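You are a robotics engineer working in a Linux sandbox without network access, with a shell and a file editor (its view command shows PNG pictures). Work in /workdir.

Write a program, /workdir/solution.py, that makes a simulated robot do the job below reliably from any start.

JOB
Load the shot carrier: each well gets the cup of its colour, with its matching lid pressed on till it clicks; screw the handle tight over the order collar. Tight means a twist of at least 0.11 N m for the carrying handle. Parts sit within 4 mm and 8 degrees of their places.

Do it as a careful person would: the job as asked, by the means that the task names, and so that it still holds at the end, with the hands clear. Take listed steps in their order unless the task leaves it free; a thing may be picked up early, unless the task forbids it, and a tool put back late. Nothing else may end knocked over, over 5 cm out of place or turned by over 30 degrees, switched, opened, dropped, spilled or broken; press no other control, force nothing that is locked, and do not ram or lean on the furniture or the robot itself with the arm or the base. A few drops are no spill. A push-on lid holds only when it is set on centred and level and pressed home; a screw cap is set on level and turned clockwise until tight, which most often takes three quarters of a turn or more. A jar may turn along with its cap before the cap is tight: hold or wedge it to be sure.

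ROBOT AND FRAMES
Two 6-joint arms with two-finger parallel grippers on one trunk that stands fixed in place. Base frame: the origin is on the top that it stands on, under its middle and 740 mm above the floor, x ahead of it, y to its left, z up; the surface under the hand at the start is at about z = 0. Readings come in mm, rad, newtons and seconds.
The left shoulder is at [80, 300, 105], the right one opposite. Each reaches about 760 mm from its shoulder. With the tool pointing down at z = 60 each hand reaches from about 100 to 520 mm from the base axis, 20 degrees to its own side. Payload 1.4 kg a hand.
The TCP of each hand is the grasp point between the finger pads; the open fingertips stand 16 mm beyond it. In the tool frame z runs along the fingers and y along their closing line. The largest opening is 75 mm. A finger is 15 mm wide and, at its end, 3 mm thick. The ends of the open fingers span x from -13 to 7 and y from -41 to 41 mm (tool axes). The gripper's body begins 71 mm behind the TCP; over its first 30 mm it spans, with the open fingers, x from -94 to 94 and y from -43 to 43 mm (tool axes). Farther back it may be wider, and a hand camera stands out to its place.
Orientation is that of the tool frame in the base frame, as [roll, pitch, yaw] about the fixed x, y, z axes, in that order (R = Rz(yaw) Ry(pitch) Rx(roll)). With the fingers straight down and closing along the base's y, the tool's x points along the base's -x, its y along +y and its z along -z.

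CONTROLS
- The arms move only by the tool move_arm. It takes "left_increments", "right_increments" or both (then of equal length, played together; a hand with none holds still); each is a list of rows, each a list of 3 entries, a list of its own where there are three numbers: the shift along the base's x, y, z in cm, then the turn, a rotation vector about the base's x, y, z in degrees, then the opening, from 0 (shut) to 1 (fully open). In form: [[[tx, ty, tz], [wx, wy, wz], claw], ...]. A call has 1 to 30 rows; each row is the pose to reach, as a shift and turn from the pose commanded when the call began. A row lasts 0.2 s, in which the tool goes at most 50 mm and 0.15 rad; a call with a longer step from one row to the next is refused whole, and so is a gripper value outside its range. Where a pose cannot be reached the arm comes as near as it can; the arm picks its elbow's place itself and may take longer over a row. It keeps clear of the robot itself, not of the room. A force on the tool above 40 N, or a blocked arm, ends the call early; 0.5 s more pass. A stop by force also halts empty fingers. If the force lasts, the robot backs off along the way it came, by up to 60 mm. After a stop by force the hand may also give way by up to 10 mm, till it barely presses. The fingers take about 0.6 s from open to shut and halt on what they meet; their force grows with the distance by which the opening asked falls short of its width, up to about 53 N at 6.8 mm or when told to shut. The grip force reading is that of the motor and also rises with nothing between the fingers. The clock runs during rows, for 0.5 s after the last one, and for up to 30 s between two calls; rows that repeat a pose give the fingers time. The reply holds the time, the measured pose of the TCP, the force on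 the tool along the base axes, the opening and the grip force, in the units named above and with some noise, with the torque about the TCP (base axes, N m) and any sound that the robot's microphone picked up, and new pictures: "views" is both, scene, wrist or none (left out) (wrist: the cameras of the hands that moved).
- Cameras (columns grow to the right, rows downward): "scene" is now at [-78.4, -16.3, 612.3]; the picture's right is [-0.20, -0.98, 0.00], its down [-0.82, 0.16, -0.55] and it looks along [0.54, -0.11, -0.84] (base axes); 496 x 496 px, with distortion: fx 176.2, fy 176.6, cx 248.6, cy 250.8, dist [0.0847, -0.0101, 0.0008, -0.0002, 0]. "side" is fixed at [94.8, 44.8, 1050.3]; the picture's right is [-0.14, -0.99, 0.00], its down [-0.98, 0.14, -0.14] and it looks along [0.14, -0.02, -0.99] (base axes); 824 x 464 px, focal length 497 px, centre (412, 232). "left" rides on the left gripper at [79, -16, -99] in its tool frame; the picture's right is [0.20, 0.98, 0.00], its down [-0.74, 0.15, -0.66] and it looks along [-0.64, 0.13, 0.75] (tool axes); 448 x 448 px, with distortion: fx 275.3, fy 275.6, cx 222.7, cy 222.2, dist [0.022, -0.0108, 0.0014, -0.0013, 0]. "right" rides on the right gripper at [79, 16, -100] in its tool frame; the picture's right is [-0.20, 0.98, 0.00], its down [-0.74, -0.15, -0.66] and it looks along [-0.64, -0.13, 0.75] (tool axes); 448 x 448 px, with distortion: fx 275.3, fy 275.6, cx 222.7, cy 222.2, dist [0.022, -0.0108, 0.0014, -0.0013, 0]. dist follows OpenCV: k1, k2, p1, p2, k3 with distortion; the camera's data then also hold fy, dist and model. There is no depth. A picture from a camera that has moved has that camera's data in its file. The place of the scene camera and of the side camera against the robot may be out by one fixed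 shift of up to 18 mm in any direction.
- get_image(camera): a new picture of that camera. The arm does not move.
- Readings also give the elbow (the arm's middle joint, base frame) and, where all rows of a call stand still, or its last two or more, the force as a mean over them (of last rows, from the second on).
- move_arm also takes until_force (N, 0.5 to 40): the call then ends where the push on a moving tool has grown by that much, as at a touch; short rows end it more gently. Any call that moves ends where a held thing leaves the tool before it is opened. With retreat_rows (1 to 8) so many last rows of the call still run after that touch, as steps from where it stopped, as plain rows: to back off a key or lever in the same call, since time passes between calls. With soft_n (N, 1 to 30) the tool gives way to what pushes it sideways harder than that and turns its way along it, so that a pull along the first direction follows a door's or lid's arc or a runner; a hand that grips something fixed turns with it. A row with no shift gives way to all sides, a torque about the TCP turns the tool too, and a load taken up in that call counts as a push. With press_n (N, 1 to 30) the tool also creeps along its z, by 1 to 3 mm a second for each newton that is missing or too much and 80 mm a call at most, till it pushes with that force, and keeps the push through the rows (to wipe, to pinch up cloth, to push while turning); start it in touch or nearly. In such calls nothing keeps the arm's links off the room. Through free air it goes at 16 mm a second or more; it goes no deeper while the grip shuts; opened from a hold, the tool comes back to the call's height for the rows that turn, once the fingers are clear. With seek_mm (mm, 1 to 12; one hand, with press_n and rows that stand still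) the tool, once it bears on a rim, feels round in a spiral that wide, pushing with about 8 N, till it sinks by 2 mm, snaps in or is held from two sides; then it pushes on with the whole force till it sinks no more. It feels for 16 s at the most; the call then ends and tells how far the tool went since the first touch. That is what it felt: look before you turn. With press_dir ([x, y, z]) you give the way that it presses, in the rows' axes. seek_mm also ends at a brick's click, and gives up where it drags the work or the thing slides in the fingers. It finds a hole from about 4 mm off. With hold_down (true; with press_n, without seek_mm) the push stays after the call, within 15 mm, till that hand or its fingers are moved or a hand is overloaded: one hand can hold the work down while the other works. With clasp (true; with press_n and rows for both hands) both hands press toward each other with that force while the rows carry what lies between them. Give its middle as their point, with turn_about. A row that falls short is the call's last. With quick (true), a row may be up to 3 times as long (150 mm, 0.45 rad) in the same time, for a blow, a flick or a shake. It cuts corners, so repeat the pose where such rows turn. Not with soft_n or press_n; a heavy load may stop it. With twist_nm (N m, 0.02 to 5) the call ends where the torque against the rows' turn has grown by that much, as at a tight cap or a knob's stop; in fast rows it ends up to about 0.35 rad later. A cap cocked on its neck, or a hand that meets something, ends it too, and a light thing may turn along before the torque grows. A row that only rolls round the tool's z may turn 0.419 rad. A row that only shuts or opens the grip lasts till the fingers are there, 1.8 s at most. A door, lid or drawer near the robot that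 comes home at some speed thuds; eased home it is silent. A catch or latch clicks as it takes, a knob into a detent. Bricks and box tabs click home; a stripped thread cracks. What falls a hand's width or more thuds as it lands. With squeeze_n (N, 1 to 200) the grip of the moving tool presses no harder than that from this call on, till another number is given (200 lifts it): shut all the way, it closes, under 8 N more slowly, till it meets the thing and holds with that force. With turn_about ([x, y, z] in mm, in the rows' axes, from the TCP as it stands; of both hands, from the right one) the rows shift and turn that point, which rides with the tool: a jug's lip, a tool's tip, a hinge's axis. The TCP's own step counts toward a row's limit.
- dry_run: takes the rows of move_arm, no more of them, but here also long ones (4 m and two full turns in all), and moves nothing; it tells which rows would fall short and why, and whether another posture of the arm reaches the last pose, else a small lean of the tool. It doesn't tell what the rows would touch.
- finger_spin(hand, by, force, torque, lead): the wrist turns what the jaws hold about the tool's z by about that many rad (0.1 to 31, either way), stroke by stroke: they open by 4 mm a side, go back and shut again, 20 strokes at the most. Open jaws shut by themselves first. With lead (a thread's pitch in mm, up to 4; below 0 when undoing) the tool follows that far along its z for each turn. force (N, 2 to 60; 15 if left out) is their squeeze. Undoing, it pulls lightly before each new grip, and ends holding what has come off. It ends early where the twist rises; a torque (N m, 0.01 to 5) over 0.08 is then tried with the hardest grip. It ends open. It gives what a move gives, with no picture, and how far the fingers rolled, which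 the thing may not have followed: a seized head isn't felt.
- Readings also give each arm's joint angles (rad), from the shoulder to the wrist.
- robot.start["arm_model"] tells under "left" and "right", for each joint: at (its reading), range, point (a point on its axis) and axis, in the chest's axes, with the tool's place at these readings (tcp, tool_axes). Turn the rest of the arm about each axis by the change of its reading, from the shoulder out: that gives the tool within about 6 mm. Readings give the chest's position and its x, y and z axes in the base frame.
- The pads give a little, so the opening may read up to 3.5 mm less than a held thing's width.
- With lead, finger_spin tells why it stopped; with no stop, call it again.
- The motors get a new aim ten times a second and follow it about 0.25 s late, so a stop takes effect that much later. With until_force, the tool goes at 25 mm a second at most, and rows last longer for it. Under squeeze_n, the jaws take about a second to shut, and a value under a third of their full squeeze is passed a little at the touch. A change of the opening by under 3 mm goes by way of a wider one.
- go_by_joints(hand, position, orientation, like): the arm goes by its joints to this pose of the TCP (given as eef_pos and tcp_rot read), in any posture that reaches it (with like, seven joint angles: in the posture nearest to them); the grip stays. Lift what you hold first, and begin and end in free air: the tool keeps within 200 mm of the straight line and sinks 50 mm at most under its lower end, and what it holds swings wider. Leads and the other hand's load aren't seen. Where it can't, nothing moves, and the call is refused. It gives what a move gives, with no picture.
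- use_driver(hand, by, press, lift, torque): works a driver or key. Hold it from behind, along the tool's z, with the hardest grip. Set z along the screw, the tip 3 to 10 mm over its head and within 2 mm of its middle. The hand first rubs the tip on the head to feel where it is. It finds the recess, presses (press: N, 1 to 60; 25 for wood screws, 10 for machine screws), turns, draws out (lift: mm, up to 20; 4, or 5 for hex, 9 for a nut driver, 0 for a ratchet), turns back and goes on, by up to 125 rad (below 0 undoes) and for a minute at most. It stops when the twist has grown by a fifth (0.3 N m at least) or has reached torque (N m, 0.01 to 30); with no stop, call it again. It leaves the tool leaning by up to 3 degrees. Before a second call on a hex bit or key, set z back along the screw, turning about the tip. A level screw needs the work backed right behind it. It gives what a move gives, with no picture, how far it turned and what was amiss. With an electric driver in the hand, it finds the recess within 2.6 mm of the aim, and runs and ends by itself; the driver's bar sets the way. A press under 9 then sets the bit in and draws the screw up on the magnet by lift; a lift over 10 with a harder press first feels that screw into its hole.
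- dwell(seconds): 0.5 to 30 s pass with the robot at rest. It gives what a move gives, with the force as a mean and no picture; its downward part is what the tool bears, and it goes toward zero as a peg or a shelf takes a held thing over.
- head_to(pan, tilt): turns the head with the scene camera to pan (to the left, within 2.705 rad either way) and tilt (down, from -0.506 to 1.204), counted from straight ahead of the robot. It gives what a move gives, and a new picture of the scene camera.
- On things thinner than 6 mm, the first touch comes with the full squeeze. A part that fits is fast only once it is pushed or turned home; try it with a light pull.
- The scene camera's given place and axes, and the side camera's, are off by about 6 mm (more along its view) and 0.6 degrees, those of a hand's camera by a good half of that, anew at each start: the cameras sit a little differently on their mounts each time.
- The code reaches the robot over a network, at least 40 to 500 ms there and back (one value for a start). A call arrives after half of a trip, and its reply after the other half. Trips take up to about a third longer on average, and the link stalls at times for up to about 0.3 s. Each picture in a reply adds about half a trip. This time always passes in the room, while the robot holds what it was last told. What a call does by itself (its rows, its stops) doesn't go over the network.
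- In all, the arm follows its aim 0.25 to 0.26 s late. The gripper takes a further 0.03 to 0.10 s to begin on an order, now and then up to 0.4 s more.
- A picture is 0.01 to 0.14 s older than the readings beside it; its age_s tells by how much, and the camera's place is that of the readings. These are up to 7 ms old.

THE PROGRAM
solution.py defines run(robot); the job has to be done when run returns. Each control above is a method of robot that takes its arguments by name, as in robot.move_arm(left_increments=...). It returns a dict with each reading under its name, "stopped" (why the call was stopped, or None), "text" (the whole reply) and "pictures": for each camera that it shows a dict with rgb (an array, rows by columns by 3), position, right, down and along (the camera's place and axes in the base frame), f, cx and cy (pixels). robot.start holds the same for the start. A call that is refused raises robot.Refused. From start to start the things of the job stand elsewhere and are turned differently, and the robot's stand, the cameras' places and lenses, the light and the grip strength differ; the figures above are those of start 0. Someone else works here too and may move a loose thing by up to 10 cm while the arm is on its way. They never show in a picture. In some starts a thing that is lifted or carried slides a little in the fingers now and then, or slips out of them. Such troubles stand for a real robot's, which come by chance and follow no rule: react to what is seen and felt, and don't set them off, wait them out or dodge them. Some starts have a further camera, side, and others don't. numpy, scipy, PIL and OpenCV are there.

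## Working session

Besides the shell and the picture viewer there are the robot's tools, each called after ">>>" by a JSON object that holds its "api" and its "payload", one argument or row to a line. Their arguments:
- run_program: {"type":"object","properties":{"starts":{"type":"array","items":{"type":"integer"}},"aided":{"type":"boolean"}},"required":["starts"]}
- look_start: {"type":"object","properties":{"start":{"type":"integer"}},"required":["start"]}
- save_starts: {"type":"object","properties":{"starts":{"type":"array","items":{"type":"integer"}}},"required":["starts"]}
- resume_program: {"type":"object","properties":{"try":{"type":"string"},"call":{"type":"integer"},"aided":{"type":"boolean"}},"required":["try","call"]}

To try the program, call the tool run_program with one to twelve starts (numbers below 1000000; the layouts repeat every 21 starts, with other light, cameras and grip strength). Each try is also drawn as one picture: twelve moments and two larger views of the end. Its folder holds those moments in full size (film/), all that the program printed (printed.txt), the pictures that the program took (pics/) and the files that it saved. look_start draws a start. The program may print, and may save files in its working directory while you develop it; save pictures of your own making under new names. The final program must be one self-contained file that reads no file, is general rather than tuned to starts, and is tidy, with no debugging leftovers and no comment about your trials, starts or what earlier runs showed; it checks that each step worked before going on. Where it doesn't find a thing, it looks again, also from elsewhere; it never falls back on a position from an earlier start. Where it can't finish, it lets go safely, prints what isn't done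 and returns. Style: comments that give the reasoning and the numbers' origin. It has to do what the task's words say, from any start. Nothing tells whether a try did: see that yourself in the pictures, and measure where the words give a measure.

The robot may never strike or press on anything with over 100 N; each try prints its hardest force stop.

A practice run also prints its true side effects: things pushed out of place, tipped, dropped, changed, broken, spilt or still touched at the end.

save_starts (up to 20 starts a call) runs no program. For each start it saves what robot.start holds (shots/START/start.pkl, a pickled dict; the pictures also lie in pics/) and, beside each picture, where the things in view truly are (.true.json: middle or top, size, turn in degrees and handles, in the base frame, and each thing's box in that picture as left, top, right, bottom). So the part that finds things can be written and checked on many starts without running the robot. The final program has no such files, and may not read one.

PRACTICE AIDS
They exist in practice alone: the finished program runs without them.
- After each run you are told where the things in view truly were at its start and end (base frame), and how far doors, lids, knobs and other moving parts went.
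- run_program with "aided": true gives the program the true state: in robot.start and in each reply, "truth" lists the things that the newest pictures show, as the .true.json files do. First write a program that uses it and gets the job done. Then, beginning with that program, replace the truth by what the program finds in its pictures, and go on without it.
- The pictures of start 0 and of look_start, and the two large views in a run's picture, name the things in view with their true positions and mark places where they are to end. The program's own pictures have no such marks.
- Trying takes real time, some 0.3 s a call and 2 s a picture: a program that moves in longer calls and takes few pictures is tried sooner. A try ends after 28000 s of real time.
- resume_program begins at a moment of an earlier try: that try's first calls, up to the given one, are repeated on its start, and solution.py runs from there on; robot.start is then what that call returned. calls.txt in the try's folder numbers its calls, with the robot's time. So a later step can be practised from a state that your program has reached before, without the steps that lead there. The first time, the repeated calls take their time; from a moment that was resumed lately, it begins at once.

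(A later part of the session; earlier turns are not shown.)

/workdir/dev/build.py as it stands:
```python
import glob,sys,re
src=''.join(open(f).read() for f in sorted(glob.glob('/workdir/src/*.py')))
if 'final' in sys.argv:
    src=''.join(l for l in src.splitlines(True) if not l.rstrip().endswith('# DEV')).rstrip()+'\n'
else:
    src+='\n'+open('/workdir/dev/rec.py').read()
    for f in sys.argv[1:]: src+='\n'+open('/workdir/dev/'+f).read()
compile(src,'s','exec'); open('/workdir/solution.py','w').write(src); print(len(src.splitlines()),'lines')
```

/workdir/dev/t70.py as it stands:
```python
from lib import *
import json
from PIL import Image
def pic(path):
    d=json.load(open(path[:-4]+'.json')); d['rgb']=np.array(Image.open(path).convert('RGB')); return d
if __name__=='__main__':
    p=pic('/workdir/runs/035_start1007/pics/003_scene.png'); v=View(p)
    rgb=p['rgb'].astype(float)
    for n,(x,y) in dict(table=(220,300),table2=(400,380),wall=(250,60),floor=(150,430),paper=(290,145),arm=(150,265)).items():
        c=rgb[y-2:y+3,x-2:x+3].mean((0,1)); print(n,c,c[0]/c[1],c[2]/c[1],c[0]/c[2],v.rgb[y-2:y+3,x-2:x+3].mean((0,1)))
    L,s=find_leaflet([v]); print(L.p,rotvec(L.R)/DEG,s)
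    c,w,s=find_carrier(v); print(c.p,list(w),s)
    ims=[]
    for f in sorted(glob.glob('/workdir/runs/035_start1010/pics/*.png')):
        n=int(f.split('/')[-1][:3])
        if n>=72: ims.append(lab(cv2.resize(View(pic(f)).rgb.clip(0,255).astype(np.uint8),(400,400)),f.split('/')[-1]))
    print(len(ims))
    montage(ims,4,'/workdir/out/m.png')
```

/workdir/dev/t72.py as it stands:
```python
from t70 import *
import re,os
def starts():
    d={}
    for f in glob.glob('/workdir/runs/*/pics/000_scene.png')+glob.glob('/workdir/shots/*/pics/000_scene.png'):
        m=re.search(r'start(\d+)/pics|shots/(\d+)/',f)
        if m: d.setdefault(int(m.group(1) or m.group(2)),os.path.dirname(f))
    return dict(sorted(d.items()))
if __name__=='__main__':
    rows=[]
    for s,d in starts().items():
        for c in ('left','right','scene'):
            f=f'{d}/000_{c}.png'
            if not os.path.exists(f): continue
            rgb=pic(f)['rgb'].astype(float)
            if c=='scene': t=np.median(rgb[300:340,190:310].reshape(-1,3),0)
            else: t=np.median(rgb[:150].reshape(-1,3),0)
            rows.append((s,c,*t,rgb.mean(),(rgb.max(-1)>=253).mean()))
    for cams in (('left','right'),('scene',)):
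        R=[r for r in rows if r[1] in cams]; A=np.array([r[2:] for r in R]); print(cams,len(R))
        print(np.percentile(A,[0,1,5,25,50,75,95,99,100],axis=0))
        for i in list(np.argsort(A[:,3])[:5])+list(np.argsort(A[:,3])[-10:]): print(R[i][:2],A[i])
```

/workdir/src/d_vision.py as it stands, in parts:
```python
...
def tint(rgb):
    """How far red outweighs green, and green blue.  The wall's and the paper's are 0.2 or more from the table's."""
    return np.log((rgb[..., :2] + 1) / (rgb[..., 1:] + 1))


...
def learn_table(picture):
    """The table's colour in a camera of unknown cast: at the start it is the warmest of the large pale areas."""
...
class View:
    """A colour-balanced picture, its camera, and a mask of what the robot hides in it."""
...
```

```bash
cd /workdir/dev; python3 build.py; cat > t78.py <<'EOF'
from t72 import *
rows=[];keys=[]
for s,d in starts().items():
    for c in ('left','right'):
        p=pic(f'{d}/000_{c}.png'); T=learn_table(p); v=View(p,T); g=v.rgb[...,1]
        top=g[:150]; noise=1.48*np.median(np.abs(top-cv2.GaussianBlur(top,(0,0),2)))
        r=cv2.GaussianBlur(v.rgb[...,0],(0,0),0.6)[170:330]
        m=np.hypot(cv2.Sobel(r,cv2.CV_32F,1,0),cv2.Sobel(r,cv2.CV_32F,0,1))/8
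        k=np.ones((11,11),np.uint8); span=cv2.dilate(r,k)-cv2.erode(r,k); peak=(m==cv2.dilate(m,np.ones((1,7),np.uint8)))&(span>70)&(m>8)
        corner=np.median(g[:40,:40])/np.median(g[:120,150:300]); dark=np.median(g[385:440,100:350])
        rows.append([noise,np.median(span[peak]/m[peak]),dark,*tint(T),T[1]]); keys.append((s,c))
A=np.array(rows); print(np.percentile(A,[0,1,5,50,95,99,100],axis=0))
for j,n in enumerate(['noise','blur','dark','warm','mellow','g']):
    o=np.argsort(A[:,j]); print(n,'hi',[(keys[i][0],keys[i][1][0],round(float(A[i,j]),2)) for i in o[::-1][:6]]); print(n,'lo',[(keys[i][0],keys[i][1][0],round(float(A[i,j]),2)) for i in o[:4]])
EOF
python3 t78.py
```

```text
1962 lines
[[  0.35   2.49  20.71   0.06   0.11  73.  ]
 [  0.7    2.6   25.83   0.15   0.15  93.35]
 [  0.82   2.64  30.03   0.17   0.17 102.75]
 [  1.48   3.    42.05   0.23   0.24 126.  ]
 [  2.97   3.59  49.48   0.29   0.3  159.25]
 [  3.41   3.74  52.04   0.33   0.33 170.65]
 [  3.94   3.86  56.37   0.38   0.36 321.52]]
noise hi [(2035, 'l', 3.94), (148, 'l', 3.93), (2064, 'r', 3.46), (2043, 'l', 3.43), (27, 'l', 3.41), (147, 'r', 3.41)]
noise lo [(1010, 'r', 0.35), (56, 'l', 0.63), (2048, 'l', 0.63), (1004, 'l', 0.67)]
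blur hi [(2129, 'r', 3.86), (2016, 'r', 3.83), (20, 'r', 3.8), (116, 'r', 3.79), (2109, 'l', 3.78), (6, 'r', 3.75)]
blur lo [(2007, 'l', 2.49), (2142, 'l', 2.55), (211, 'l', 2.55), (1010, 'r', 2.59)]
dark hi [(1010, 'r', 56.37), (2025, 'l', 54.62), (2121, 'l', 54.55), (14, 'r', 52.96), (7, 'l', 52.92), (2097, 'l', 52.33)]
dark lo [(148, 'l', 20.71), (22, 'l', 24.78), (43, 'l', 25.08), (85, 'l', 25.1)]
warm hi [(2089, 'r', 0.38), (2042, 'l', 0.37), (2118, 'l', 0.35), (113, 'r', 0.35), (2138, 'l', 0.33), (153, 'r', 0.33)]
warm lo [(2113, 'r', 0.06), (1011, 'r', 0.09), (2025, 'l', 0.12), (1006, 'r', 0.13)]
mellow hi [(2010, 'l', 0.36), (2072, 'l', 0.36), (132, 'l', 0.35), (2010, 'r', 0.34), (2013, 'l', 0.33), (2138, 'l', 0.33)]
mellow lo [(1006, 'r', 0.11), (2113, 'r', 0.11), (28, 'r', 0.11), (1009, 'r', 0.14)]
g hi [(1010, 'r', 321.52), (2110, 'r', 197.0), (190, 'l', 186.0), (106, 'r', 171.0), (2090, 'l', 171.0), (2087, 'l', 171.0)]
g lo [(2002, 'r', 73.0), (2035, 'l', 82.0), (148, 'l', 84.0), (2089, 'l', 91.0)]
```

>>> {"api": "run_program", "payload": {
  "starts": [1010,2110,2113,2002,2048,1007,2127,2055,2035,2134,2009,2071],
  "aided": true
}}

```text
start 1010: the program ran to its end; ended at 305 s after 123 calls; force stops 0; side effects: none; picture: runs/045_start1010/film.png
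truly, at the start (base frame, mm): shot carrier middle [402.0, -62.0, 25.0], turned -76.0 degrees; green shot cup middle [183.0, -126.0, 26.0], turned 92.0 degrees; yellow shot cup middle [398.0, 135.0, 26.0], turned 12.0 degrees; red shot cup middle [336.0, 215.0, 26.0], turned -108.0 degrees; order collar middle [413.0, -248.0, 10.0], turned -150.0 degrees; green shot lid middle [274.0, 133.0, 6.0], turned -95.0 degrees; yellow shot lid middle [226.0, -233.0, 6.0], turned -86.0 degrees; red shot lid middle [254.0, -338.0, 6.0], turned 111.0 degrees; carrying handle middle [143.0, -219.0, 52.0], turned -147.0 degrees; blue shot cup middle [420.0, 230.0, 26.0], turned -90.0 degrees; blue shot lid middle [400.0, -330.0, 6.0], turned -90.0 degrees; leaflet middle [630.0, 2.0, 133.0], turned -89.0 degrees
truly, at the end (base frame, mm): shot carrier middle [402.0, -62.0, 25.0], turned -76.0 degrees; green shot cup middle [183.0, -126.0, 26.0], turned 92.0 degrees; yellow shot cup middle [398.0, 135.0, 26.0], turned 12.0 degrees; red shot cup middle [336.0, 215.0, 26.0], turned -108.0 degrees; order collar middle [413.0, -248.0, 10.0], turned -150.0 degrees; green shot lid middle [274.0, 133.0, 6.0], turned -95.0 degrees; yellow shot lid middle [226.0, -233.0, 6.0], turned -86.0 degrees; red shot lid middle [254.0, -338.0, 6.0], turned 111.0 degrees; carrying handle middle [143.0, -219.0, 52.0], turned -147.0 degrees; blue shot lid middle [400.0, -330.0, 6.0], turned -90.0 degrees; blue shot cup middle [420.0, 230.0, 26.0], turned -90.0 degrees
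Stopped: the collar is nowhere to be seen.  Not loaded: collar, yellow cup, red cup, green cup, yellow lid, red lid, green lid, handle.

start 2110: the program ran to its end; ended at 979 s after 432 calls; force stops 0; side effects: none; picture: runs/045_start2110/film.png
truly, at the start (base frame, mm): shot carrier middle [369.0, -18.0, 25.0], turned -81.0 degrees; green shot cup middle [290.0, 161.0, 26.0], turned 18.0 degrees; yellow shot cup middle [196.0, 89.0, 26.0], turned -2.0 degrees; red shot cup middle [403.0, 150.0, 26.0], turned 26.0 degrees; order collar middle [274.0, -190.0, 10.0], turned -35.0 degrees; green shot lid middle [270.0, -325.0, 6.0], turned -33.0 degrees; yellow shot lid middle [365.0, -207.0, 6.0], turned -16.0 degrees; red shot lid middle [128.0, -96.0, 6.0], turned 106.0 degrees; carrying handle middle [517.0, -69.0, 52.0], turned -127.0 degrees; blue shot cup middle [420.0, 230.0, 26.0], turned -90.0 degrees; blue shot lid middle [400.0, -330.0, 6.0], turned -90.0 degrees; leaflet middle [659.0, -40.0, 133.0], turned -90.0 degrees
truly, at the end (base frame, mm): shot carrier middle [364.0, -16.0, 25.0], turned -87.0 degrees; green shot cup middle [341.0, -61.0, 42.0], turned -8.0 degrees; yellow shot cup middle [413.0, -12.0, 42.0], turned -38.0 degrees; red shot cup middle [336.0, 25.0, 42.0], turned -36.0 degrees; order collar middle [364.0, -15.0, 26.0], turned -26.0 degrees; green shot lid middle [341.0, -61.0, 66.0], turned 18.0 degrees; yellow shot lid middle [413.0, -12.0, 66.0], turned 0.0 degrees; red shot lid middle [336.0, 25.0, 66.0], turned 135.0 degrees; carrying handle middle [364.0, -16.0, 88.0], turned -80.0 degrees; blue shot lid middle [400.0, -330.0, 6.0], turned -90.0 degrees; blue shot cup middle [420.0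, 230.0, 26.0], turned -90.0 degrees
The carrier is loaded and its handle is tight.

start 2113: the program ran to its end; ended at 1045 s after 455 calls; force stops 0; side effects: none; picture: runs/045_start2113/film.png
truly, at the start (base frame, mm): shot carrier middle [389.0, 24.0, 25.0], turned 162.0 degrees; green shot cup middle [357.0, -234.0, 26.0], turned -170.0 degrees; yellow shot cup middle [295.0, 348.0, 26.0], turned 10.0 degrees; red shot cup middle [210.0, 78.0, 26.0], turned 108.0 degrees; order collar middle [577.0, -325.0, 10.0], turned 112.0 degrees; green shot lid middle [243.0, -296.0, 6.0], turned 108.0 degrees; yellow shot lid middle [162.0, -11.0, 6.0], turned 123.0 degrees; red shot lid middle [323.0, -420.0, 6.0], turned 6.0 degrees; carrying handle middle [218.0, -193.0, 52.0], turned -37.0 degrees; blue shot lid middle [400.0, -330.0, 6.0], turned -90.0 degrees; blue shot cup middle [420.0, 230.0, 26.0], turned -90.0 degrees; leaflet middle [649.0, 7.0, 133.0], turned -88.0 degrees
truly, at the end (base frame, mm): shot carrier middle [389.0, 24.0, 25.0], turned 162.0 degrees; green shot cup middle [356.0, 62.0, 42.0], turned -122.0 degrees; yellow shot cup middle [373.0, -23.0, 42.0], turned -45.0 degrees; red shot cup middle [437.0, 34.0, 42.0], turned 128.0 degrees; order collar middle [389.0, 24.0, 26.0], turned 159.0 degrees; green shot lid middle [356.0, 62.0, 66.0], turned -165.0 degrees; yellow shot lid middle [373.0, -23.0, 66.0], turned 148.0 degrees; red shot lid middle [437.0, 34.0, 66.0], turned 73.0 degrees; carrying handle middle [389.0, 24.0, 88.0], turned 36.0 degrees; blue shot lid middle [400.0, -330.0, 6.0], turned -90.0 degrees; blue shot cup middle [420.0, 230.0, 26.0], turned -90.0 degrees
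The carrier is loaded and its handle is tight.

start 2002: the program ran to its end; ended at 1075 s after 425 calls; force stops 0; side effects: none; picture: runs/045_start2002/film.png
truly, at the start (base frame, mm): shot carrier middle [251.0, 144.0, 25.0], turned 17.0 degrees; green shot cup middle [164.0, -151.0, 26.0], turned 113.0 degrees; yellow shot cup middle [270.0, -47.0, 26.0], turned -114.0 degrees; red shot cup middle [451.0, 175.0, 26.0], turned 117.0 degrees; order collar middle [348.0, -33.0, 10.0], turned 61.0 degrees; green shot lid middle [460.0, 47.0, 6.0], turned -162.0 degrees; yellow shot lid middle [236.0, -304.0, 6.0], turned -11.0 degrees; red shot lid middle [367.0, -170.0, 6.0], turned -132.0 degrees; carrying handle middle [273.0, -206.0, 52.0], turned -94.0 degrees; blue shot cup middle [420.0, 280.0, 26.0], turned -90.0 degrees; blue shot lid middle [400.0, -280.0, 6.0], turned -90.0 degrees; leaflet middle [658.0, -16.0, 133.0], turned -91.0 degrees
truly, at the end (base frame, mm): shot carrier middle [251.0, 144.0, 25.0], turned 17.0 degrees; green shot cup middle [299.0, 133.0, 42.0], turned -174.0 degrees; yellow shot cup middle [236.0, 191.0, 42.0], turned -74.0 degrees; red shot cup middle [216.0, 108.0, 42.0], turned 63.0 degrees; order collar middle [251.0, 145.0, 26.0], turned 97.0 degrees; green shot lid middle [299.0, 133.0, 66.0], turned -165.0 degrees; yellow shot lid middle [236.0, 191.0, 66.0], turned 12.0 degrees; red shot lid middle [216.0, 108.0, 66.0], turned -43.0 degrees; carrying handle middle [251.0, 144.0, 88.0], turned 22.0 degrees; blue shot cup middle [420.0, 280.0, 26.0], turned -90.0 degrees; blue shot lid middle [400.0, -280.0, 6.0], turned -90.0 degrees
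The carrier is loaded and its handle is tight.

start 2048: the program ran to its end; ended at 1201 s after 455 calls; force stops 0; side effects: none; picture: runs/045_start2048/film.png
truly, at the start (base frame, mm): shot carrier middle [342.0, -152.0, 25.0], turned 89.0 degrees; green shot cup middle [500.0, -37.0, 26.0], turned -65.0 degrees; yellow shot cup middle [152.0, 80.0, 26.0], turned 142.0 degrees; red shot cup middle [410.0, 22.0, 26.0], turned 158.0 degrees; order collar middle [361.0, -428.0, 10.0], turned 130.0 degrees; green shot lid middle [722.0, -398.0, 6.0], turned 97.0 degrees; yellow shot lid middle [307.0, -349.0, 6.0], turned 65.0 degrees; red shot lid middle [420.0, -398.0, 6.0], turned -51.0 degrees; carrying handle middle [535.0, -171.0, 52.0], turned -166.0 degrees; blue shot cup middle [276.0, 106.0, 26.0], turned -45.0 degrees; leaflet middle [634.0, 88.0, 133.0], turned -43.0 degrees; blue shot lid middle [658.0, -304.0, 6.0], turned -45.0 degrees
truly, at the end (base frame, mm): shot carrier middle [342.0, -152.0, 25.0], turned 89.0 degrees; green shot cup middle [367.0, -110.0, 42.0], turned -65.0 degrees; yellow shot cup middle [291.0, -152.0, 42.0], turned 98.0 degrees; red shot cup middle [365.0, -197.0, 42.0], turned 147.0 degrees; order collar middle [342.0, -152.0, 26.0], turned 133.0 degrees; green shot lid middle [367.0, -110.0, 66.0], turned 137.0 degrees; yellow shot lid middle [291.0, -152.0, 66.0], turned 109.0 degrees; red shot lid middle [365.0, -197.0, 66.0], turned -17.0 degrees; carrying handle middle [342.0, -152.0, 88.0], turned -113.0 degrees; blue shot cup middle [276.0, 106.0, 26.0], turned -45.0 degrees
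The carrier is loaded and its handle is tight.

start 1007: the program ran to its end; ended at 1035 s after 451 calls; force stops 0; side effects: none; picture: runs/045_start1007/film.png
truly, at the start (base frame, mm): shot carrier middle [340.0, -49.0, 25.0], turned 162.0 degrees; green shot cup middle [206.0, 273.0, 26.0], turned -6.0 degrees; yellow shot cup middle [377.0, 224.0, 26.0], turned -19.0 degrees; red shot cup middle [506.0, -78.0, 26.0], turned 17.0 degrees; order collar middle [182.0, 29.0, 10.0], turned 170.0 degrees; green shot lid middle [495.0, -194.0, 6.0], turned -157.0 degrees; yellow shot lid middle [319.0, -212.0, 6.0], turned -6.0 degrees; red shot lid middle [206.0, -251.0, 6.0], turned 119.0 degrees; carrying handle middle [488.0, 216.0, 52.0], turned -138.0 degrees; blue shot cup middle [420.0, 330.0, 26.0], turned -90.0 degrees; blue shot lid middle [400.0, -230.0, 6.0], turned -90.0 degrees; leaflet middle [659.0, 60.0, 133.0], turned -90.0 degrees
truly, at the end (base frame, mm): shot carrier middle [343.0, -47.0, 25.0], turned 158.0 degrees; green shot cup middle [312.0, -8.0, 42.0], turned -95.0 degrees; yellow shot cup middle [324.0, -93.0, 42.0], turned -66.0 degrees; red shot cup middle [392.0, -40.0, 42.0], turned 3.0 degrees; order collar middle [343.0, -47.0, 26.0], turned 162.0 degrees; green shot lid middle [312.0, -8.0, 66.0], turned -176.0 degrees; yellow shot lid middle [324.0, -93.0, 66.0], turned 20.0 degrees; red shot lid middle [392.0, -40.0, 66.0], turned 166.0 degrees; carrying handle middle [343.0, -47.0, 88.0], turned -156.0 degrees; blue shot cup middle [420.0, 330.0, 26.0], turned -90.0 degrees; blue shot lid middle [400.0, -230.0, 6.0], turned -90.0 degrees
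The carrier is loaded and its handle is tight.

start 2127: the program ran to its end; ended at 1088 s after 433 calls; force stops 0; side effects: none; picture: runs/045_start2127/film.png
truly, at the start (base frame, mm): shot carrier middle [273.0, 0.0, 25.0], turned 45.0 degrees; green shot cup middle [72.0, 144.0, 26.0], turned 123.0 degrees; yellow shot cup middle [226.0, 195.0, 26.0], turned -153.0 degrees; red shot cup middle [375.0, 190.0, 26.0], turned 138.0 degrees; order collar middle [484.0, -222.0, 10.0], turned 115.0 degrees; green shot lid middle [490.0, -382.0, 6.0], turned -119.0 degrees; yellow shot lid middle [267.0, -191.0, 6.0], turned -163.0 degrees; red shot lid middle [237.0, -329.0, 6.0], turned 25.0 degrees; carrying handle middle [443.0, 99.0, 52.0], turned -93.0 degrees; blue shot cup middle [370.0, 280.0, 26.0], turned -90.0 degrees; blue shot lid middle [350.0, -280.0, 6.0], turned -90.0 degrees; leaflet middle [608.0, 29.0, 133.0], turned -92.0 degrees
truly, at the end (base frame, mm): shot carrier middle [273.0, 1.0, 25.0], turned 44.0 degrees; green shot cup middle [321.0, 12.0, 42.0], turned 136.0 degrees; yellow shot cup middle [238.0, 36.0, 42.0], turned 174.0 degrees; red shot cup middle [259.0, -48.0, 42.0], turned 106.0 degrees; order collar middle [274.0, 1.0, 26.0], turned 150.0 degrees; green shot lid middle [321.0, 12.0, 66.0], turned -58.0 degrees; yellow shot lid middle [238.0, 36.0, 66.0], turned -130.0 degrees; red shot lid middle [259.0, -48.0, 66.0], turned 91.0 degrees; carrying handle middle [273.0, 1.0, 88.0], turned -82.0 degrees; blue shot lid middle [350.0, -280.0, 6.0], turned -90.0 degrees; blue shot cup middle [370.0, 280.0, 26.0], turned -90.0 degrees
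The carrier is loaded and its handle is tight.

start 2055: the program ran to its end; ended at 1115 s after 463 calls; force stops 0; side effects: none; picture: runs/045_start2055/film.png
truly, at the start (base frame, mm): shot carrier middle [395.0, 199.0, 25.0], turned 87.0 degrees; green shot cup middle [135.0, 96.0, 26.0], turned 178.0 degrees; yellow shot cup middle [219.0, 293.0, 26.0], turned 83.0 degrees; red shot cup middle [162.0, 375.0, 26.0], turned -114.0 degrees; order collar middle [343.0, 72.0, 10.0], turned 139.0 degrees; green shot lid middle [216.0, 201.0, 6.0], turned -32.0 degrees; yellow shot lid middle [597.0, -171.0, 6.0], turned -43.0 degrees; red shot lid middle [161.0, -115.0, 6.0], turned -156.0 degrees; carrying handle middle [395.0, -231.0, 52.0], turned 22.0 degrees; blue shot cup middle [420.0, 430.0, 26.0], turned -90.0 degrees; blue shot lid middle [400.0, -130.0, 6.0], turned -90.0 degrees; leaflet middle [631.0, 125.0, 133.0], turned -84.0 degrees
truly, at the end (base frame, mm): shot carrier middle [395.0, 200.0, 25.0], turned 86.0 degrees; green shot cup middle [422.0, 242.0, 42.0], turned -117.0 degrees; yellow shot cup middle [345.0, 203.0, 42.0], turned 25.0 degrees; red shot cup middle [416.0, 155.0, 42.0], turned 140.0 degrees; order collar middle [396.0, 200.0, 26.0], turned 151.0 degrees; green shot lid middle [422.0, 242.0, 66.0], turned -39.0 degrees; yellow shot lid middle [345.0, 203.0, 66.0], turned -32.0 degrees; red shot lid middle [416.0, 155.0, 66.0], turned -101.0 degrees; carrying handle middle [395.0, 200.0, 88.0], turned 136.0 degrees; blue shot cup middle [420.0, 430.0, 26.0], turned -90.0 degrees; blue shot lid middle [400.0, -130.0, 6.0], turned -90.0 degrees
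The carrier is loaded and its handle is tight.

start 2035: the program ran to its end; ended at 1125 s after 461 calls; force stops 0; side effects: none; picture: runs/045_start2035/film.png
truly, at the start (base frame, mm): shot carrier middle [417.0, -34.0, 25.0], turned -121.0 degrees; green shot cup middle [203.0, 267.0, 26.0], turned -63.0 degrees; yellow shot cup middle [305.0, 368.0, 26.0], turned 69.0 degrees; red shot cup middle [495.0, 173.0, 26.0], turned 69.0 degrees; order collar middle [517.0, -206.0, 10.0], turned -76.0 degrees; green shot lid middle [188.0, 125.0, 6.0], turned 39.0 degrees; yellow shot lid middle [275.0, -227.0, 6.0], turned 151.0 degrees; red shot lid middle [246.0, -17.0, 6.0], turned -86.0 degrees; carrying handle middle [484.0, -328.0, 52.0], turned -114.0 degrees; blue shot cup middle [420.0, 330.0, 26.0], turned -90.0 degrees; blue shot lid middle [400.0, -230.0, 6.0], turned -90.0 degrees; leaflet middle [655.0, 80.0, 133.0], turned -89.0 degrees
truly, at the end (base frame, mm): shot carrier middle [417.0, -35.0, 25.0], turned -121.0 degrees; green shot cup middle [373.0, -58.0, 42.0], turned -140.0 degrees; yellow shot cup middle [459.0, -61.0, 42.0], turned -21.0 degrees; red shot cup middle [417.0, 15.0, 42.0], turned 47.0 degrees; order collar middle [417.0, -35.0, 26.0], turned -31.0 degrees; green shot lid middle [373.0, -58.0, 66.0], turned 4.0 degrees; yellow shot lid middle [459.0, -61.0, 66.0], turned 163.0 degrees; red shot lid middle [417.0, 15.0, 66.0], turned -66.0 degrees; carrying handle middle [417.0, -35.0, 88.0], turned -44.0 degrees; blue shot cup middle [420.0, 330.0, 26.0], turned -90.0 degrees; blue shot lid middle [400.0, -230.0, 6.0], turned -90.0 degrees
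The carrier is loaded and its handle is tight.

start 2134: the program ran to its end; ended at 969 s after 436 calls; force stops 0; side effects: none; picture: runs/045_start2134/film.png
truly, at the start (base frame, mm): shot carrier middle [389.0, 24.0, 25.0], turned 162.0 degrees; green shot cup middle [357.0, -234.0, 26.0], turned -170.0 degrees; yellow shot cup middle [295.0, 348.0, 26.0], turned 10.0 degrees; red shot cup middle [210.0, 78.0, 26.0], turned 108.0 degrees; order collar middle [577.0, -325.0, 10.0], turned 112.0 degrees; green shot lid middle [243.0, -296.0, 6.0], turned 108.0 degrees; yellow shot lid middle [162.0, -11.0, 6.0], turned 123.0 degrees; red shot lid middle [323.0, -420.0, 6.0], turned 6.0 degrees; carrying handle middle [218.0, -193.0, 52.0], turned -37.0 degrees; blue shot lid middle [400.0, -330.0, 6.0], turned -90.0 degrees; blue shot cup middle [420.0, 230.0, 26.0], turned -90.0 degrees; leaflet middle [649.0, 7.0, 133.0], turned -88.0 degrees
truly, at the end (base frame, mm): shot carrier middle [389.0, 24.0, 25.0], turned 162.0 degrees; green shot cup middle [355.0, 61.0, 42.0], turned -162.0 degrees; yellow shot cup middle [372.0, -24.0, 42.0], turned -45.0 degrees; red shot cup middle [437.0, 33.0, 42.0], turned 126.0 degrees; order collar middle [389.0, 25.0, 26.0], turned -152.0 degrees; green shot lid middle [355.0, 61.0, 66.0], turned -172.0 degrees; yellow shot lid middle [372.0, -24.0, 66.0], turned 93.0 degrees; red shot lid middle [437.0, 33.0, 66.0], turned 73.0 degrees; carrying handle middle [389.0, 24.0, 88.0], turned 24.0 degrees; blue shot lid middle [400.0, -330.0, 6.0], turned -90.0 degrees; blue shot cup middle [420.0, 230.0, 26.0], turned -90.0 degrees
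The carrier is loaded and its handle is tight.

start 2009: the program ran to its end; ended at 968 s after 441 calls; force stops 0; side effects: none; picture: runs/045_start2009/film.png
truly, at the start (base frame, mm): shot carrier middle [455.0, -6.0, 25.0], turned 5.0 degrees; green shot cup middle [217.0, -61.0, 26.0], turned -24.0 degrees; yellow shot cup middle [200.0, 232.0, 26.0], turned 21.0 degrees; red shot cup middle [202.0, 65.0, 26.0], turned 62.0 degrees; order collar middle [307.0, -26.0, 10.0], turned -6.0 degrees; green shot lid middle [310.0, 168.0, 6.0], turned -31.0 degrees; yellow shot lid middle [304.0, -160.0, 6.0], turned 93.0 degrees; red shot lid middle [241.0, -283.0, 6.0], turned -160.0 degrees; carrying handle middle [398.0, -175.0, 52.0], turned -138.0 degrees; blue shot cup middle [420.0, 280.0, 26.0], turned -90.0 degrees; blue shot lid middle [400.0, -280.0, 6.0], turned -90.0 degrees; leaflet middle [659.0, 10.0, 133.0], turned -90.0 degrees
truly, at the end (base frame, mm): shot carrier middle [455.0, -6.0, 25.0], turned 5.0 degrees; green shot cup middle [500.0, -28.0, 42.0], turned -52.0 degrees; yellow shot cup middle [450.0, 44.0, 42.0], turned -16.0 degrees; red shot cup middle [413.0, -34.0, 42.0], turned 28.0 degrees; order collar middle [455.0, -6.0, 26.0], turned -8.0 degrees; green shot lid middle [500.0, -28.0, 66.0], turned -62.0 degrees; yellow shot lid middle [450.0, 44.0, 66.0], turned 114.0 degrees; red shot lid middle [413.0, -34.0, 66.0], turned -96.0 degrees; carrying handle middle [455.0, -6.0, 88.0], turned -105.0 degrees; blue shot cup middle [420.0, 280.0, 26.0], turned -90.0 degrees; blue shot lid middle [400.0, -280.0, 6.0], turned -90.0 degrees
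The carrier is loaded and its handle is tight.

start 2071: the program ran to its end; ended at 474 s after 108 calls; force stops 0; side effects: none; picture: runs/045_start2071/film.png
truly, at the start (base frame, mm): shot carrier middle [389.0, 24.0, 25.0], turned 162.0 degrees; green shot cup middle [357.0, -234.0, 26.0], turned -170.0 degrees; yellow shot cup middle [295.0, 348.0, 26.0], turned 10.0 degrees; red shot cup middle [210.0, 78.0, 26.0], turned 108.0 degrees; order collar middle [577.0, -325.0, 10.0], turned 112.0 degrees; green shot lid middle [243.0, -296.0, 6.0], turned 108.0 degrees; yellow shot lid middle [162.0, -11.0, 6.0], turned 123.0 degrees; red shot lid middle [323.0, -420.0, 6.0], turned 6.0 degrees; carrying handle middle [218.0, -193.0, 52.0], turned -37.0 degrees; blue shot lid middle [400.0, -330.0, 6.0], turned -90.0 degrees; blue shot cup middle [420.0, 230.0, 26.0], turned -90.0 degrees; leaflet middle [649.0, 7.0, 133.0], turned -88.0 degrees
truly, at the end (base frame, mm): shot carrier middle [389.0, 24.0, 25.0], turned 162.0 degrees; green shot cup middle [357.0, -234.0, 26.0], turned -170.0 degrees; yellow shot cup middle [295.0, 348.0, 26.0], turned 10.0 degrees; red shot cup middle [210.0, 78.0, 26.0], turned 108.0 degrees; order collar middle [591.0, -234.0, 10.0], turned 108.0 degrees; green shot lid middle [243.0, -296.0, 6.0], turned 108.0 degrees; yellow shot lid middle [162.0, -11.0, 6.0], turned 123.0 degrees; red shot lid middle [323.0, -420.0, 6.0], turned 6.0 degrees; carrying handle middle [218.0, -193.0, 52.0], turned -37.0 degrees; blue shot lid middle [400.0, -330.0, 6.0], turned -90.0 degrees; blue shot cup middle [420.0, 230.0, 26.0], turned -90.0 degrees
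Stopped: no arm can take the collar to the carrier.  Not loaded: collar, green cup, yellow cup, red cup, green lid, yellow lid, red lid, handle.
```

```bash
cd /workdir/dev; ./o 45:2071 "found|calib|sight" | cut -c1-150 | head -50;  ./o 45:1010 | cut -c1-150 | head -70; grep -n "keep(" ../src/*.py | cut -c1-170
```

```text
== /workdir/runs/045_start2071/out.txt
[3 3s] leaflet [603.25 -5. 0. ] 2.16
[6 11s] carrier [423.75 28.75 0. ] 0.88
[30 71s] carrier [423.75 30.25 0. ] 0.88
[54 130s] carrier [423.75 28.75 0. ] 0.87
[61 153s] seek yellow cup 0 3 [333. 351. 0.] 1.08 T[3 3 0] t0
[68 175s] seek green cup 0 3 [386. -228. 0.] 1.03 T[0 0 0] t0
[68 175s] plan collar 28.16 right 25.00 -4.28 51.00 42.90
[70 183s] locate collar 0.00 0 [0. 0. 0.] [603.3 -322.4 0. ] T[17 89 0] t0
[70 183s] FAILED the collar is not where it was
[77 203s] seek collar 0 3 [618. -234. 0.] 0.96 T[3 1 0] t0
[77 203s] FAILED no arm can take the collar to the carrier
[83 249s] seek collar 0 3 [618. -234. 0.] 0.94 T[3 1 0] t0
[83 249s] FAILED no arm can take the collar to the carrier
[89 297s] seek collar 0 3 [618. -234. 0.] 0.93 T[2 1 0] t0
[89 297s] FAILED no arm can take the collar to the carrier
[95 344s] seek collar 0 3 [617. -234. 0.] 0.94 T[3 1 0] t0
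[95 344s] FAILED no arm can take the collar to the carrier
[101 391s] seek collar 0 3 [618. -234. 0.] 0.94 T[3 1 0] t0
[101 391s] FAILED no arm can take the collar to the carrier
[107 438s] seek collar 0 3 [618. -234. 0.] 0.93 T[3 1 0] t0
[107 438s] FAILED no arm can take the collar to the carrier
[107 438s] STOPPED no arm can take the collar to the carrier
== /workdir/runs/045_start1010/out.txt
[3 3s] leaflet [540.25 -4. 0. ] 2.25
[6 10s] carrier [402. -72.25 0. ] 0.80
[9 19s] calibration view left 0 12 0.94 529 [-9.1 2.1 6.2]
[11 24s] calibration view left 45 0 0.95 561 [-0.6 -7.1 0.6]
[13 27s] calibration view left 50 28 0.92 500 [2.4 -3.7 0.3]
[15 32s] calibration view left 0 34 0.94 485 [2.5 3.2 -1.1]
[17 37s] calibration view left -50 28 0.90 514 [2.8 4.2 1.3]
[19 40s] calibration view left -45 0 0.92 527 [-0.6 0.6 0.5]
[21 45s] calibration view left 0 -8 0.95 538 [-2.6 0.7 0.8]
[29 61s] calibrated left [0.9 0.5 0.3 2.1 1.6 1.7 1.1] [-0.2 0.22 0.2 0.35 0.06 0.29 0.44 -0.72 0.34 -0.65 0.42 -0.7 0.72 -0.68 0.11]
[31 63s] carrier [402.5 -70.75 0. ] 0.80
[33 69s] calibration view right 0 12 0.95 550 [-9.3 9.7 3.5]
[35 74s] calibration view right 45 0 0.76 439 [5.2 -4.4 -0.9]
[37 77s] calibration view right 50 28 0.72 395 [-0.7 2.7 -3.1]
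[39 82s] calibration view right 0 34 0.91 468 [-1.6 2. -6.2]
[41 87s] calibration view right -50 28 0.89 478 [2.3 1.3 1. ]
[43 91s] calibration view right -45 0 0.86 497 [-0.2 1.4 0.9]
[45 96s] calibration view right 0 -8 0.88 511 [-0.7 -0.8 0.8]
[53 111s] calibrated right [1.4 1.4 2.2 2.3 0.8 2.1 1.4] [0.27 0.06 0.07 -0.24 0.35 0.62 -0.46 -0.09 -0.02 -0.72 0.6 -0.04 -0.04 -0.37 0.41]
[55 113s] carrier [402.75 -70.75 0. ] 0.81
[56 113s] found green lid [272. 121. 0.] 0.98 T[1 1 0] t0
[56 113s] found green cup [182. -137. 0.] 0.87 T[1 0 0] t0
[56 113s] found yellow lid [224. -248. 0.] 0.83 T[2 4 0] t0
[56 113s] found handle [140. -234. 0.] 0.80 T[3 3 0] t0
[56 113s] found red lid [254. -352. 0.] 0.66 T[1 3 0] t0
[56 113s] found yellow cup [399. 125. 0.] 0.63 T[-1 0 0] t0
[56 113s] found stand [483. -234. 0.] 0.63 
[56 113s] found blue lid [399. -342. 0.] 0.61 T[2 1 0] t0
[56 113s] found red cup [333. 207. 0.] 0.60 T[2 -3 0] t0
[56 113s] found collar [412. -262. 0.] 0.60 T[2 3 0] t0
[56 113s] found blue cup [418. 221. 0.] 0.36 T[1 -1 0] t0
[62 132s] seek red lid 0 3 [256. -353. 0.] 0.58 T[-1 4 0] t0
[69 152s] seek yellow cup 0 3 [398. 123. 0.] 1.00 T[-1 1 0] t0
[75 168s] seek red cup 0 3 [335. 204. 0.] 0.97 T[0 1 0] t0
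[82 189s] seek collar 0 3 [410. -264. 0.] 0.20 T[4 6 0] t0
[102 232s] seek wide [527. 189. 0.] 0.61 T[-113 -447 0] t0
[108 249s] seek collar 12 3 [535. 188. 0.] 0.67 T[-121 -446 0] t0
[108 249s] seek wide [533. 54. 0.] 0.47 T[-120 -312 0] t0
[115 271s] seek collar 15 3 [536. 185. 0.] 0.61 T[-123 -443 0] t0
[115 271s] seek wide [539. -161. 0.] 0.46 T[-125 -97 0] t0
[122 296s] seek collar 18 3 [532. -166. 0.] 0.15 T[-119 -92 0] t0
[122 296s] seek wide [532. 108. 0.] 0.46 T[-118 -366 0] t0
[122 296s] STOPPED the collar is nowhere to be seen
../src/h_survey.py:193:            keep("seek", views=close, job=self, name=thing.name)  # DEV
../src/h_survey.py:267:        keep("survey", views=views, job=self)  # DEV
../src/i_hands.py:98:        keep("locate", view=view, solids=thing.solids, pose=fit.pose, name=thing.name, guess=guess, span=span)  # DEV
../src/i_hands.py:174:        keep("grip", view=held, solids=thing.solids, pose=grip, name=thing.name, guess=arm.grip)  # DEV
../src/i_reach.py:39:        keep("pinch", view=arm.look(), solids=thing.solids, pose=Pose(thing.place), name=thing.name)  # DEV
../src/j_job.py:22:        keep("carrier", view=view, solids=solids, pose=fit.pose, name="carrier")  # DEV
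../src/j_job.py:39:        keep("seated", view=view, solids=moved_solids(thing.solids, seat) + others, pose=fit.pose, name=thing.name)  # DEV
../src/j_job.py:172:            keep("screw", job=self, seat=seat, hand=arm.hand)  # DEV
../src/j_job.py:203:        keep("load", job=self, name=thing.name, seat=seat)  # DEV
```

View /workdir/runs/045_start2071/film.png

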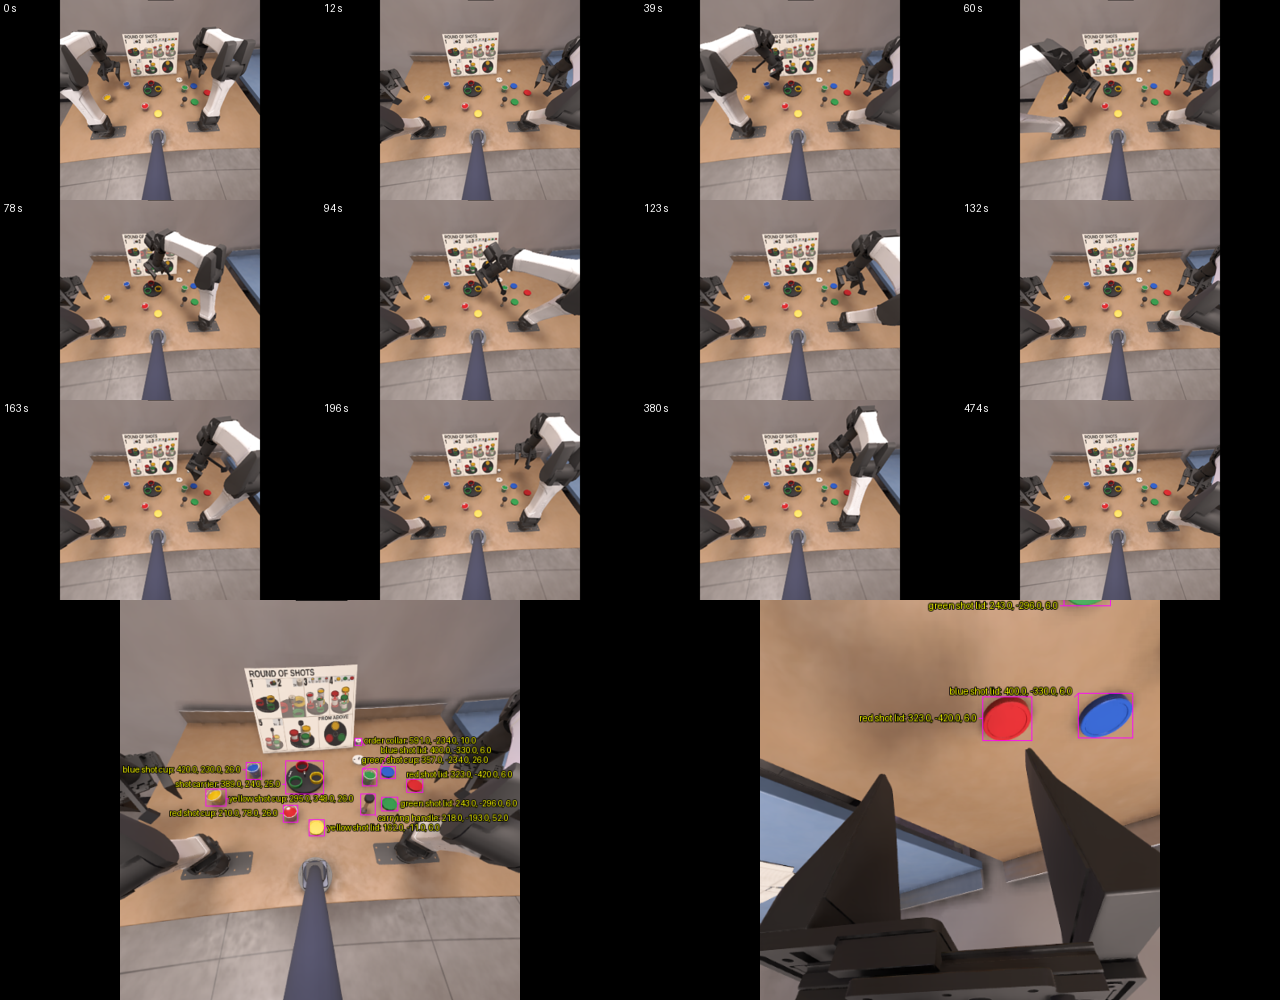

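```bash
cd /workdir/dev; cat mock.py; cat t41.py; grep -l "uniform" t*.py; cat > t79.py <<'EOF'
from t72 import *
# what the other person did in the aided runs
for d in sorted(glob.glob('/workdir/runs/0[234]*_start*')):
    if not os.path.exists(d+'/out.txt'): continue
    L=open(d+'/out.txt').read().splitlines()
    for i,l in enumerate(L):
        if 'is not where it was' in l and 'FAILED' in l: print(d[14:],re.sub(r' +',' ',L[i-1])[:130])
EOF
python3 t79.py | tail -40
```

```text
from lib import *
import time
class Mock:
    Refused=ValueError
    def __init__(s,n):
        s.start=start(n); s.r=dict(s.start); s.rows=0
    def move_arm(s,**kw):
        s.r=dict(s.r); s.r['stopped']=None
        for h in SIDE:
            if h+'_increments' in kw:
                rows=kw[h+'_increments']; assert 1<=len(rows)<=30; s.rows+=len(rows)
                pp,pR=np.zeros(3),np.eye(3)
                for p,w,c in rows:
                    R=rot(np.array(w)*DEG); assert norm(np.array(p)-pp)<5 and norm(rotvec(R@pR.T))<0.15,(p,pp,norm(rotvec(R@pR.T))); pp,pR=np.array(p),R
                s.r[h+'_eef_pos']=np.array(s.r[h+'_eef_pos'])+10*pp; s.r[h+'_tcp_rot']=Rotation.from_matrix(pR@Rotation.from_euler('xyz',s.r[h+'_tcp_rot']).as_matrix()).as_euler('xyz'); s.r[h+'_grip_width']=75*c
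        return s.r
    def get_image(s,camera): return s.r
def world(n,cls=None,things=True):
    job=(cls or Survey)(Mock(n)); T=truth(n); l=T['leaflet']; ly=np.radians(l['yaw']+90)
    job.leaflet=Pose(np.r_[l['centre'][:2],0]-96.5*heading(ly),rot_z(ly)); c=T['shot carrier']; job.carrier=Pose(np.r_[c['centre'][:2],0],rot_z(np.radians(c['yaw']+90)))
    job.wells={c:WELL_CIRCLE*heading(a*DEG)+DECK*UP for c,a in (('yellow',0),('red',120),('green',240))}
    for a in job.arms.values(): job.rise(a)
    for a in job.arms.values(): job.park(a)
    if things:
        for k,t in T.items():
            if k not in('leaflet','shot carrier'):
                th=Thing(*kindof(k),np.r_[t['centre'][:2],0]); job.things[th.name]=th
    return job
def desc(a,P=None):
    P=P or a.pose; y,t=yaw_and_tilt(P.R); d=P.p-arm_base(a.hand); b=np.arctan2(d[1],d[0])
    return f'b{b/DEG:.0f} r{norm(d[:2]):.0f} z{P.p[2]:.0f} y{wrap(y-b)/DEG:.0f} t{t/DEG:.0f}'
from mock import *
import lib
# whole-job planning on the mock, with relays
ev=[]
lib.log=lambda *a: ev.append('RELAY '+a[1]+str(a[2][:2])) if a[0]=='relay' else ev.append('PINCH') if a[0]=='pinch miss' else ev.append('SLIDE'+str(a[3][:2].round())) if a[0]=='beside' else None
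Hands.locate=lambda *a:1; Hands.measure_grip=lambda *a:1; Hands.strays=lambda *a:[]; Arm.is_holding=lambda s: s.held is not None
def whole(job):
    for name,seat in job.seats().items():
        th=job.things[name]; seat=seat+4*UP*(name=='handle')
        try:
            p=job.plan_for(th,job.carrier(seat)); a=p.arm; ev.append(f'{a.hand[0]}{p.tilt/DEG:.0f}/{p.take.cost:.0f}')
            job.pick(th,p); goal=Pose(job.carrier(seat),rot_z(p.put.yaw))*a.grip.inverse(); job.travel(a,goal.raised(OVER_LOAD-seat[2]-3)); a.settle(goal)
            if th.kind=='lid': a.glide(a.bearing_down(goal,26)); a.glide(goal)
            job.let_go(a); a.set_opening(75)
        except Failed as e:
            ev.append('FAIL '+str(e))
            for a in job.arms.values(): a.held=None
        th.seat=seat; th.place=job.carrier(seat)
if __name__=='__main__':
  for n in map(int,sys.argv[1:]) if len(sys.argv)>1 else range(21):
    t=time.time(); ev.clear(); job=world(n,Job); whole(job); print(n,*ev,'%.0fs'%(time.time()-t))
027_start109 [472 1215s] locate handle 0.03 4 [ 4.8 0.8 -0. ] [ 36.3 -504.5 -0. ] T[336 480 -4] t100
027_start109 [558 1434s] locate handle 0.24 27 [-24.4 -13.5 8.7] [ 528.1 -226.6 8.7] T[-156 202 -13] t100
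027_start115 [220 547s] locate handle 0.11 16 [ 4.2 1.7 -6.6] [ 134.2 -637.5 -6.6] T[379 569 7] t0
027_start115 [229 568s] locate handle 0.06 8 [-3.7 0.4 1. ] [ 208.9 -652.4 1. ] T[304 584 -1] t0
027_start116 [97 225s] locate yellow cup 0.03 4 [-14.6 -18.8 -0.8] [136.8 68.3 -0.8] T[ -6 -64 1] t0
028_start117 [57 125s] locate collar 0.00 0 [0. 0. 0.] [ 455.9 -196. 0. ] T[-7 87 0] t0
028_start118 [208 511s] locate yellow lid 0.00 0 [0. 0. 0.] [173.7 -11.8 0. ] T[ -9 -62 0] t0
028_start120 [163 434s] locate red lid 0.00 0 [0. 0. 0.] [ 219.6 -167.4 -0.1] T[33 75 0] t0
028_start122 [77 217s] locate collar 0.11 10 [ 6.1 3.4 -0.4] [ 416.5 -113.9 -0.4] T[-58 27 0] t0
028_start123 [185 457s] locate red lid 0.00 0 [0. 0. 0.] [ 173.9 -105.3 2. ] T[-54 68 -2] t0
028_start125 [87 243s] locate collar 0.00 0 [0. 0. 0.] [187.2 38.9 0. ] T[14 58 0] t0
029_start130 [156 387s] locate red lid 0.00 0 [0. 0. 0.] [ 259. -109.1 -0.5] T[ 6 93 1] t0
029_start148 [313 866s] locate green lid 0.00 0 [0. 0. 0.] [256.4 13.1 0. ] T[-51 29 0] t0
029_start169 [132 362s] locate green cup 0.07 16 [-0.6 0.1 3.4] [616.3 55.7 3.4] T[-68 -16 -3] t0
029_start85 [199 574s] locate yellow cup 0.23 52 [10.3 9.4 -1.6] [718.2 -4.1 -4.3] T[ 3 -1 -12] t83
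029_start85 [208 594s] locate yellow cup 0.38 46 [ 7.9 7. -2.8] [710.6 -12.2 -2.8] T[ 11 8 -13] t83
029_start85 [216 612s] locate yellow cup 0.39 49 [ 6.5 6.7 -2.7] [708.3 -12.6 -2.7] T[ 13 8 -13] t83
029_start85 [224 629s] locate yellow cup 0.38 48 [ 5.6 5. -2. ] [707.8 -13.8 -2. ] T[ 13 9 -14] t83
029_start85 [232 647s] locate yellow cup 0.39 50 [ 5.5 3.8 -2.5] [709. -12.8 -2.5] T[ 12 8 -13] t83
029_start85 [243 672s] locate yellow cup 0.25 56 [ 6.4 6.7 -0.6] [719.5 -4. -4.8] T[ 2 -1 -11] t83
033_start132 [80 202s] locate collar 0.09 8 [-6.4 -3.4 -3.7] [ 483.2 -234.5 -3.6] T[-54 -56 4] t0
033_start133 [86 214s] locate green cup 0.14 23 [-20.4 -23.4 1.6] [ 168.2 -179.2 1.6] T[ -6 -41 -2] t0
033_start136 [84 212s] locate yellow cup 0.06 13 [14.9 2.9 -0.3] [211.8 82.5 -0.3] T[ 7 -67 0] t0
033_start139 [69 170s] locate collar 0.00 0 [0. 0. 0.] [ 595. -330.8 0. ] T[ 12 -50 0] t0
033_start142 [80 202s] locate yellow cup 0.04 8 [ -1.5 -17.8 2.8] [305.6 266.6 2.8] T[-78 -21 -3] t0
033_start190 [247 741s] locate handle 0.25 40 [ 4. -2.6 -2.6] [ 84.1 -185.7 -0.7] T[ 4 18 1] t0
033_start190 [386 1098s] locate handle 0.09 12 [-23. -17.2 3.3] [ 258.7 -258.7 3.3] T[-121 64 -14] t86
033_start190 [421 1180s] locate handle 0.14 22 [ 0.9 -1.8 -0.4] [ 146.2 -130.4 -0.4] T[ -8 -65 -11] t86
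033_start190 [436 1230s] locate handle 0.16 25 [-1. -3.5 -0.7] [ 148.2 -133. -0.7] T[-10 -62 -10] t86
033_start190 [451 1277s] locate handle 0.15 23 [-2.4 -1.8 -0.3] [ 147.2 -131.3 -0.3] T[ -9 -64 -11] t86
033_start190 [466 1324s] locate handle 0.16 24 [-4.1 -1.9 -1.4] [ 145.5 -128.7 -1.4] T[ -8 -66 -10] t86
033_start190 [482 1372s] locate handle 0.15 23 [-1.2 -4.2 -0.5] [ 148.4 -133.3 -0.5] T[-10 -62 -10] t86
033_start190 [498 1419s] locate handle 0.15 24 [-2.9 -3.1 -1.2] [ 147.2 -133. -1.2] T[ -9 -62 -10] t86
034_start155 [154 398s] locate red lid 0.00 0 [0. 0. 0.] [126.4 104.6 0. ] T[11 76 0] t0
034_start232 [290 904s] locate yellow lid 0.00 0 [0. 0. 0.] [263.2 147.3 2.1] T[ 74 -36 -2] t0
045_start1007 [205 516s] locate yellow lid 0.00 0 [0. 0. 0.] [ 307.6 -224.4 0. ] T[ 8 -57 0] t0
045_start2048 [117 329s] locate red cup 0.15 32 [ 1.3 0.9 -1.2] [408.2 27.2 -1.2] T[-59 -16 1] t0
045_start2071 [70 183s] locate collar 0.00 0 [0. 0. 0.] [ 603.3 -322.4 0. ] T[17 89 0] t0
045_start2110 [136 331s] locate red cup 0.06 12 [-1.8 2.2 -0.3] [392.8 147.4 -0.3] T[ 59 -73 0] t0
045_start2127 [164 452s] locate red lid 0.00 0 [0. 0. 0.] [ 216. -332.4 0.1] T[-47 89 0] t0
```

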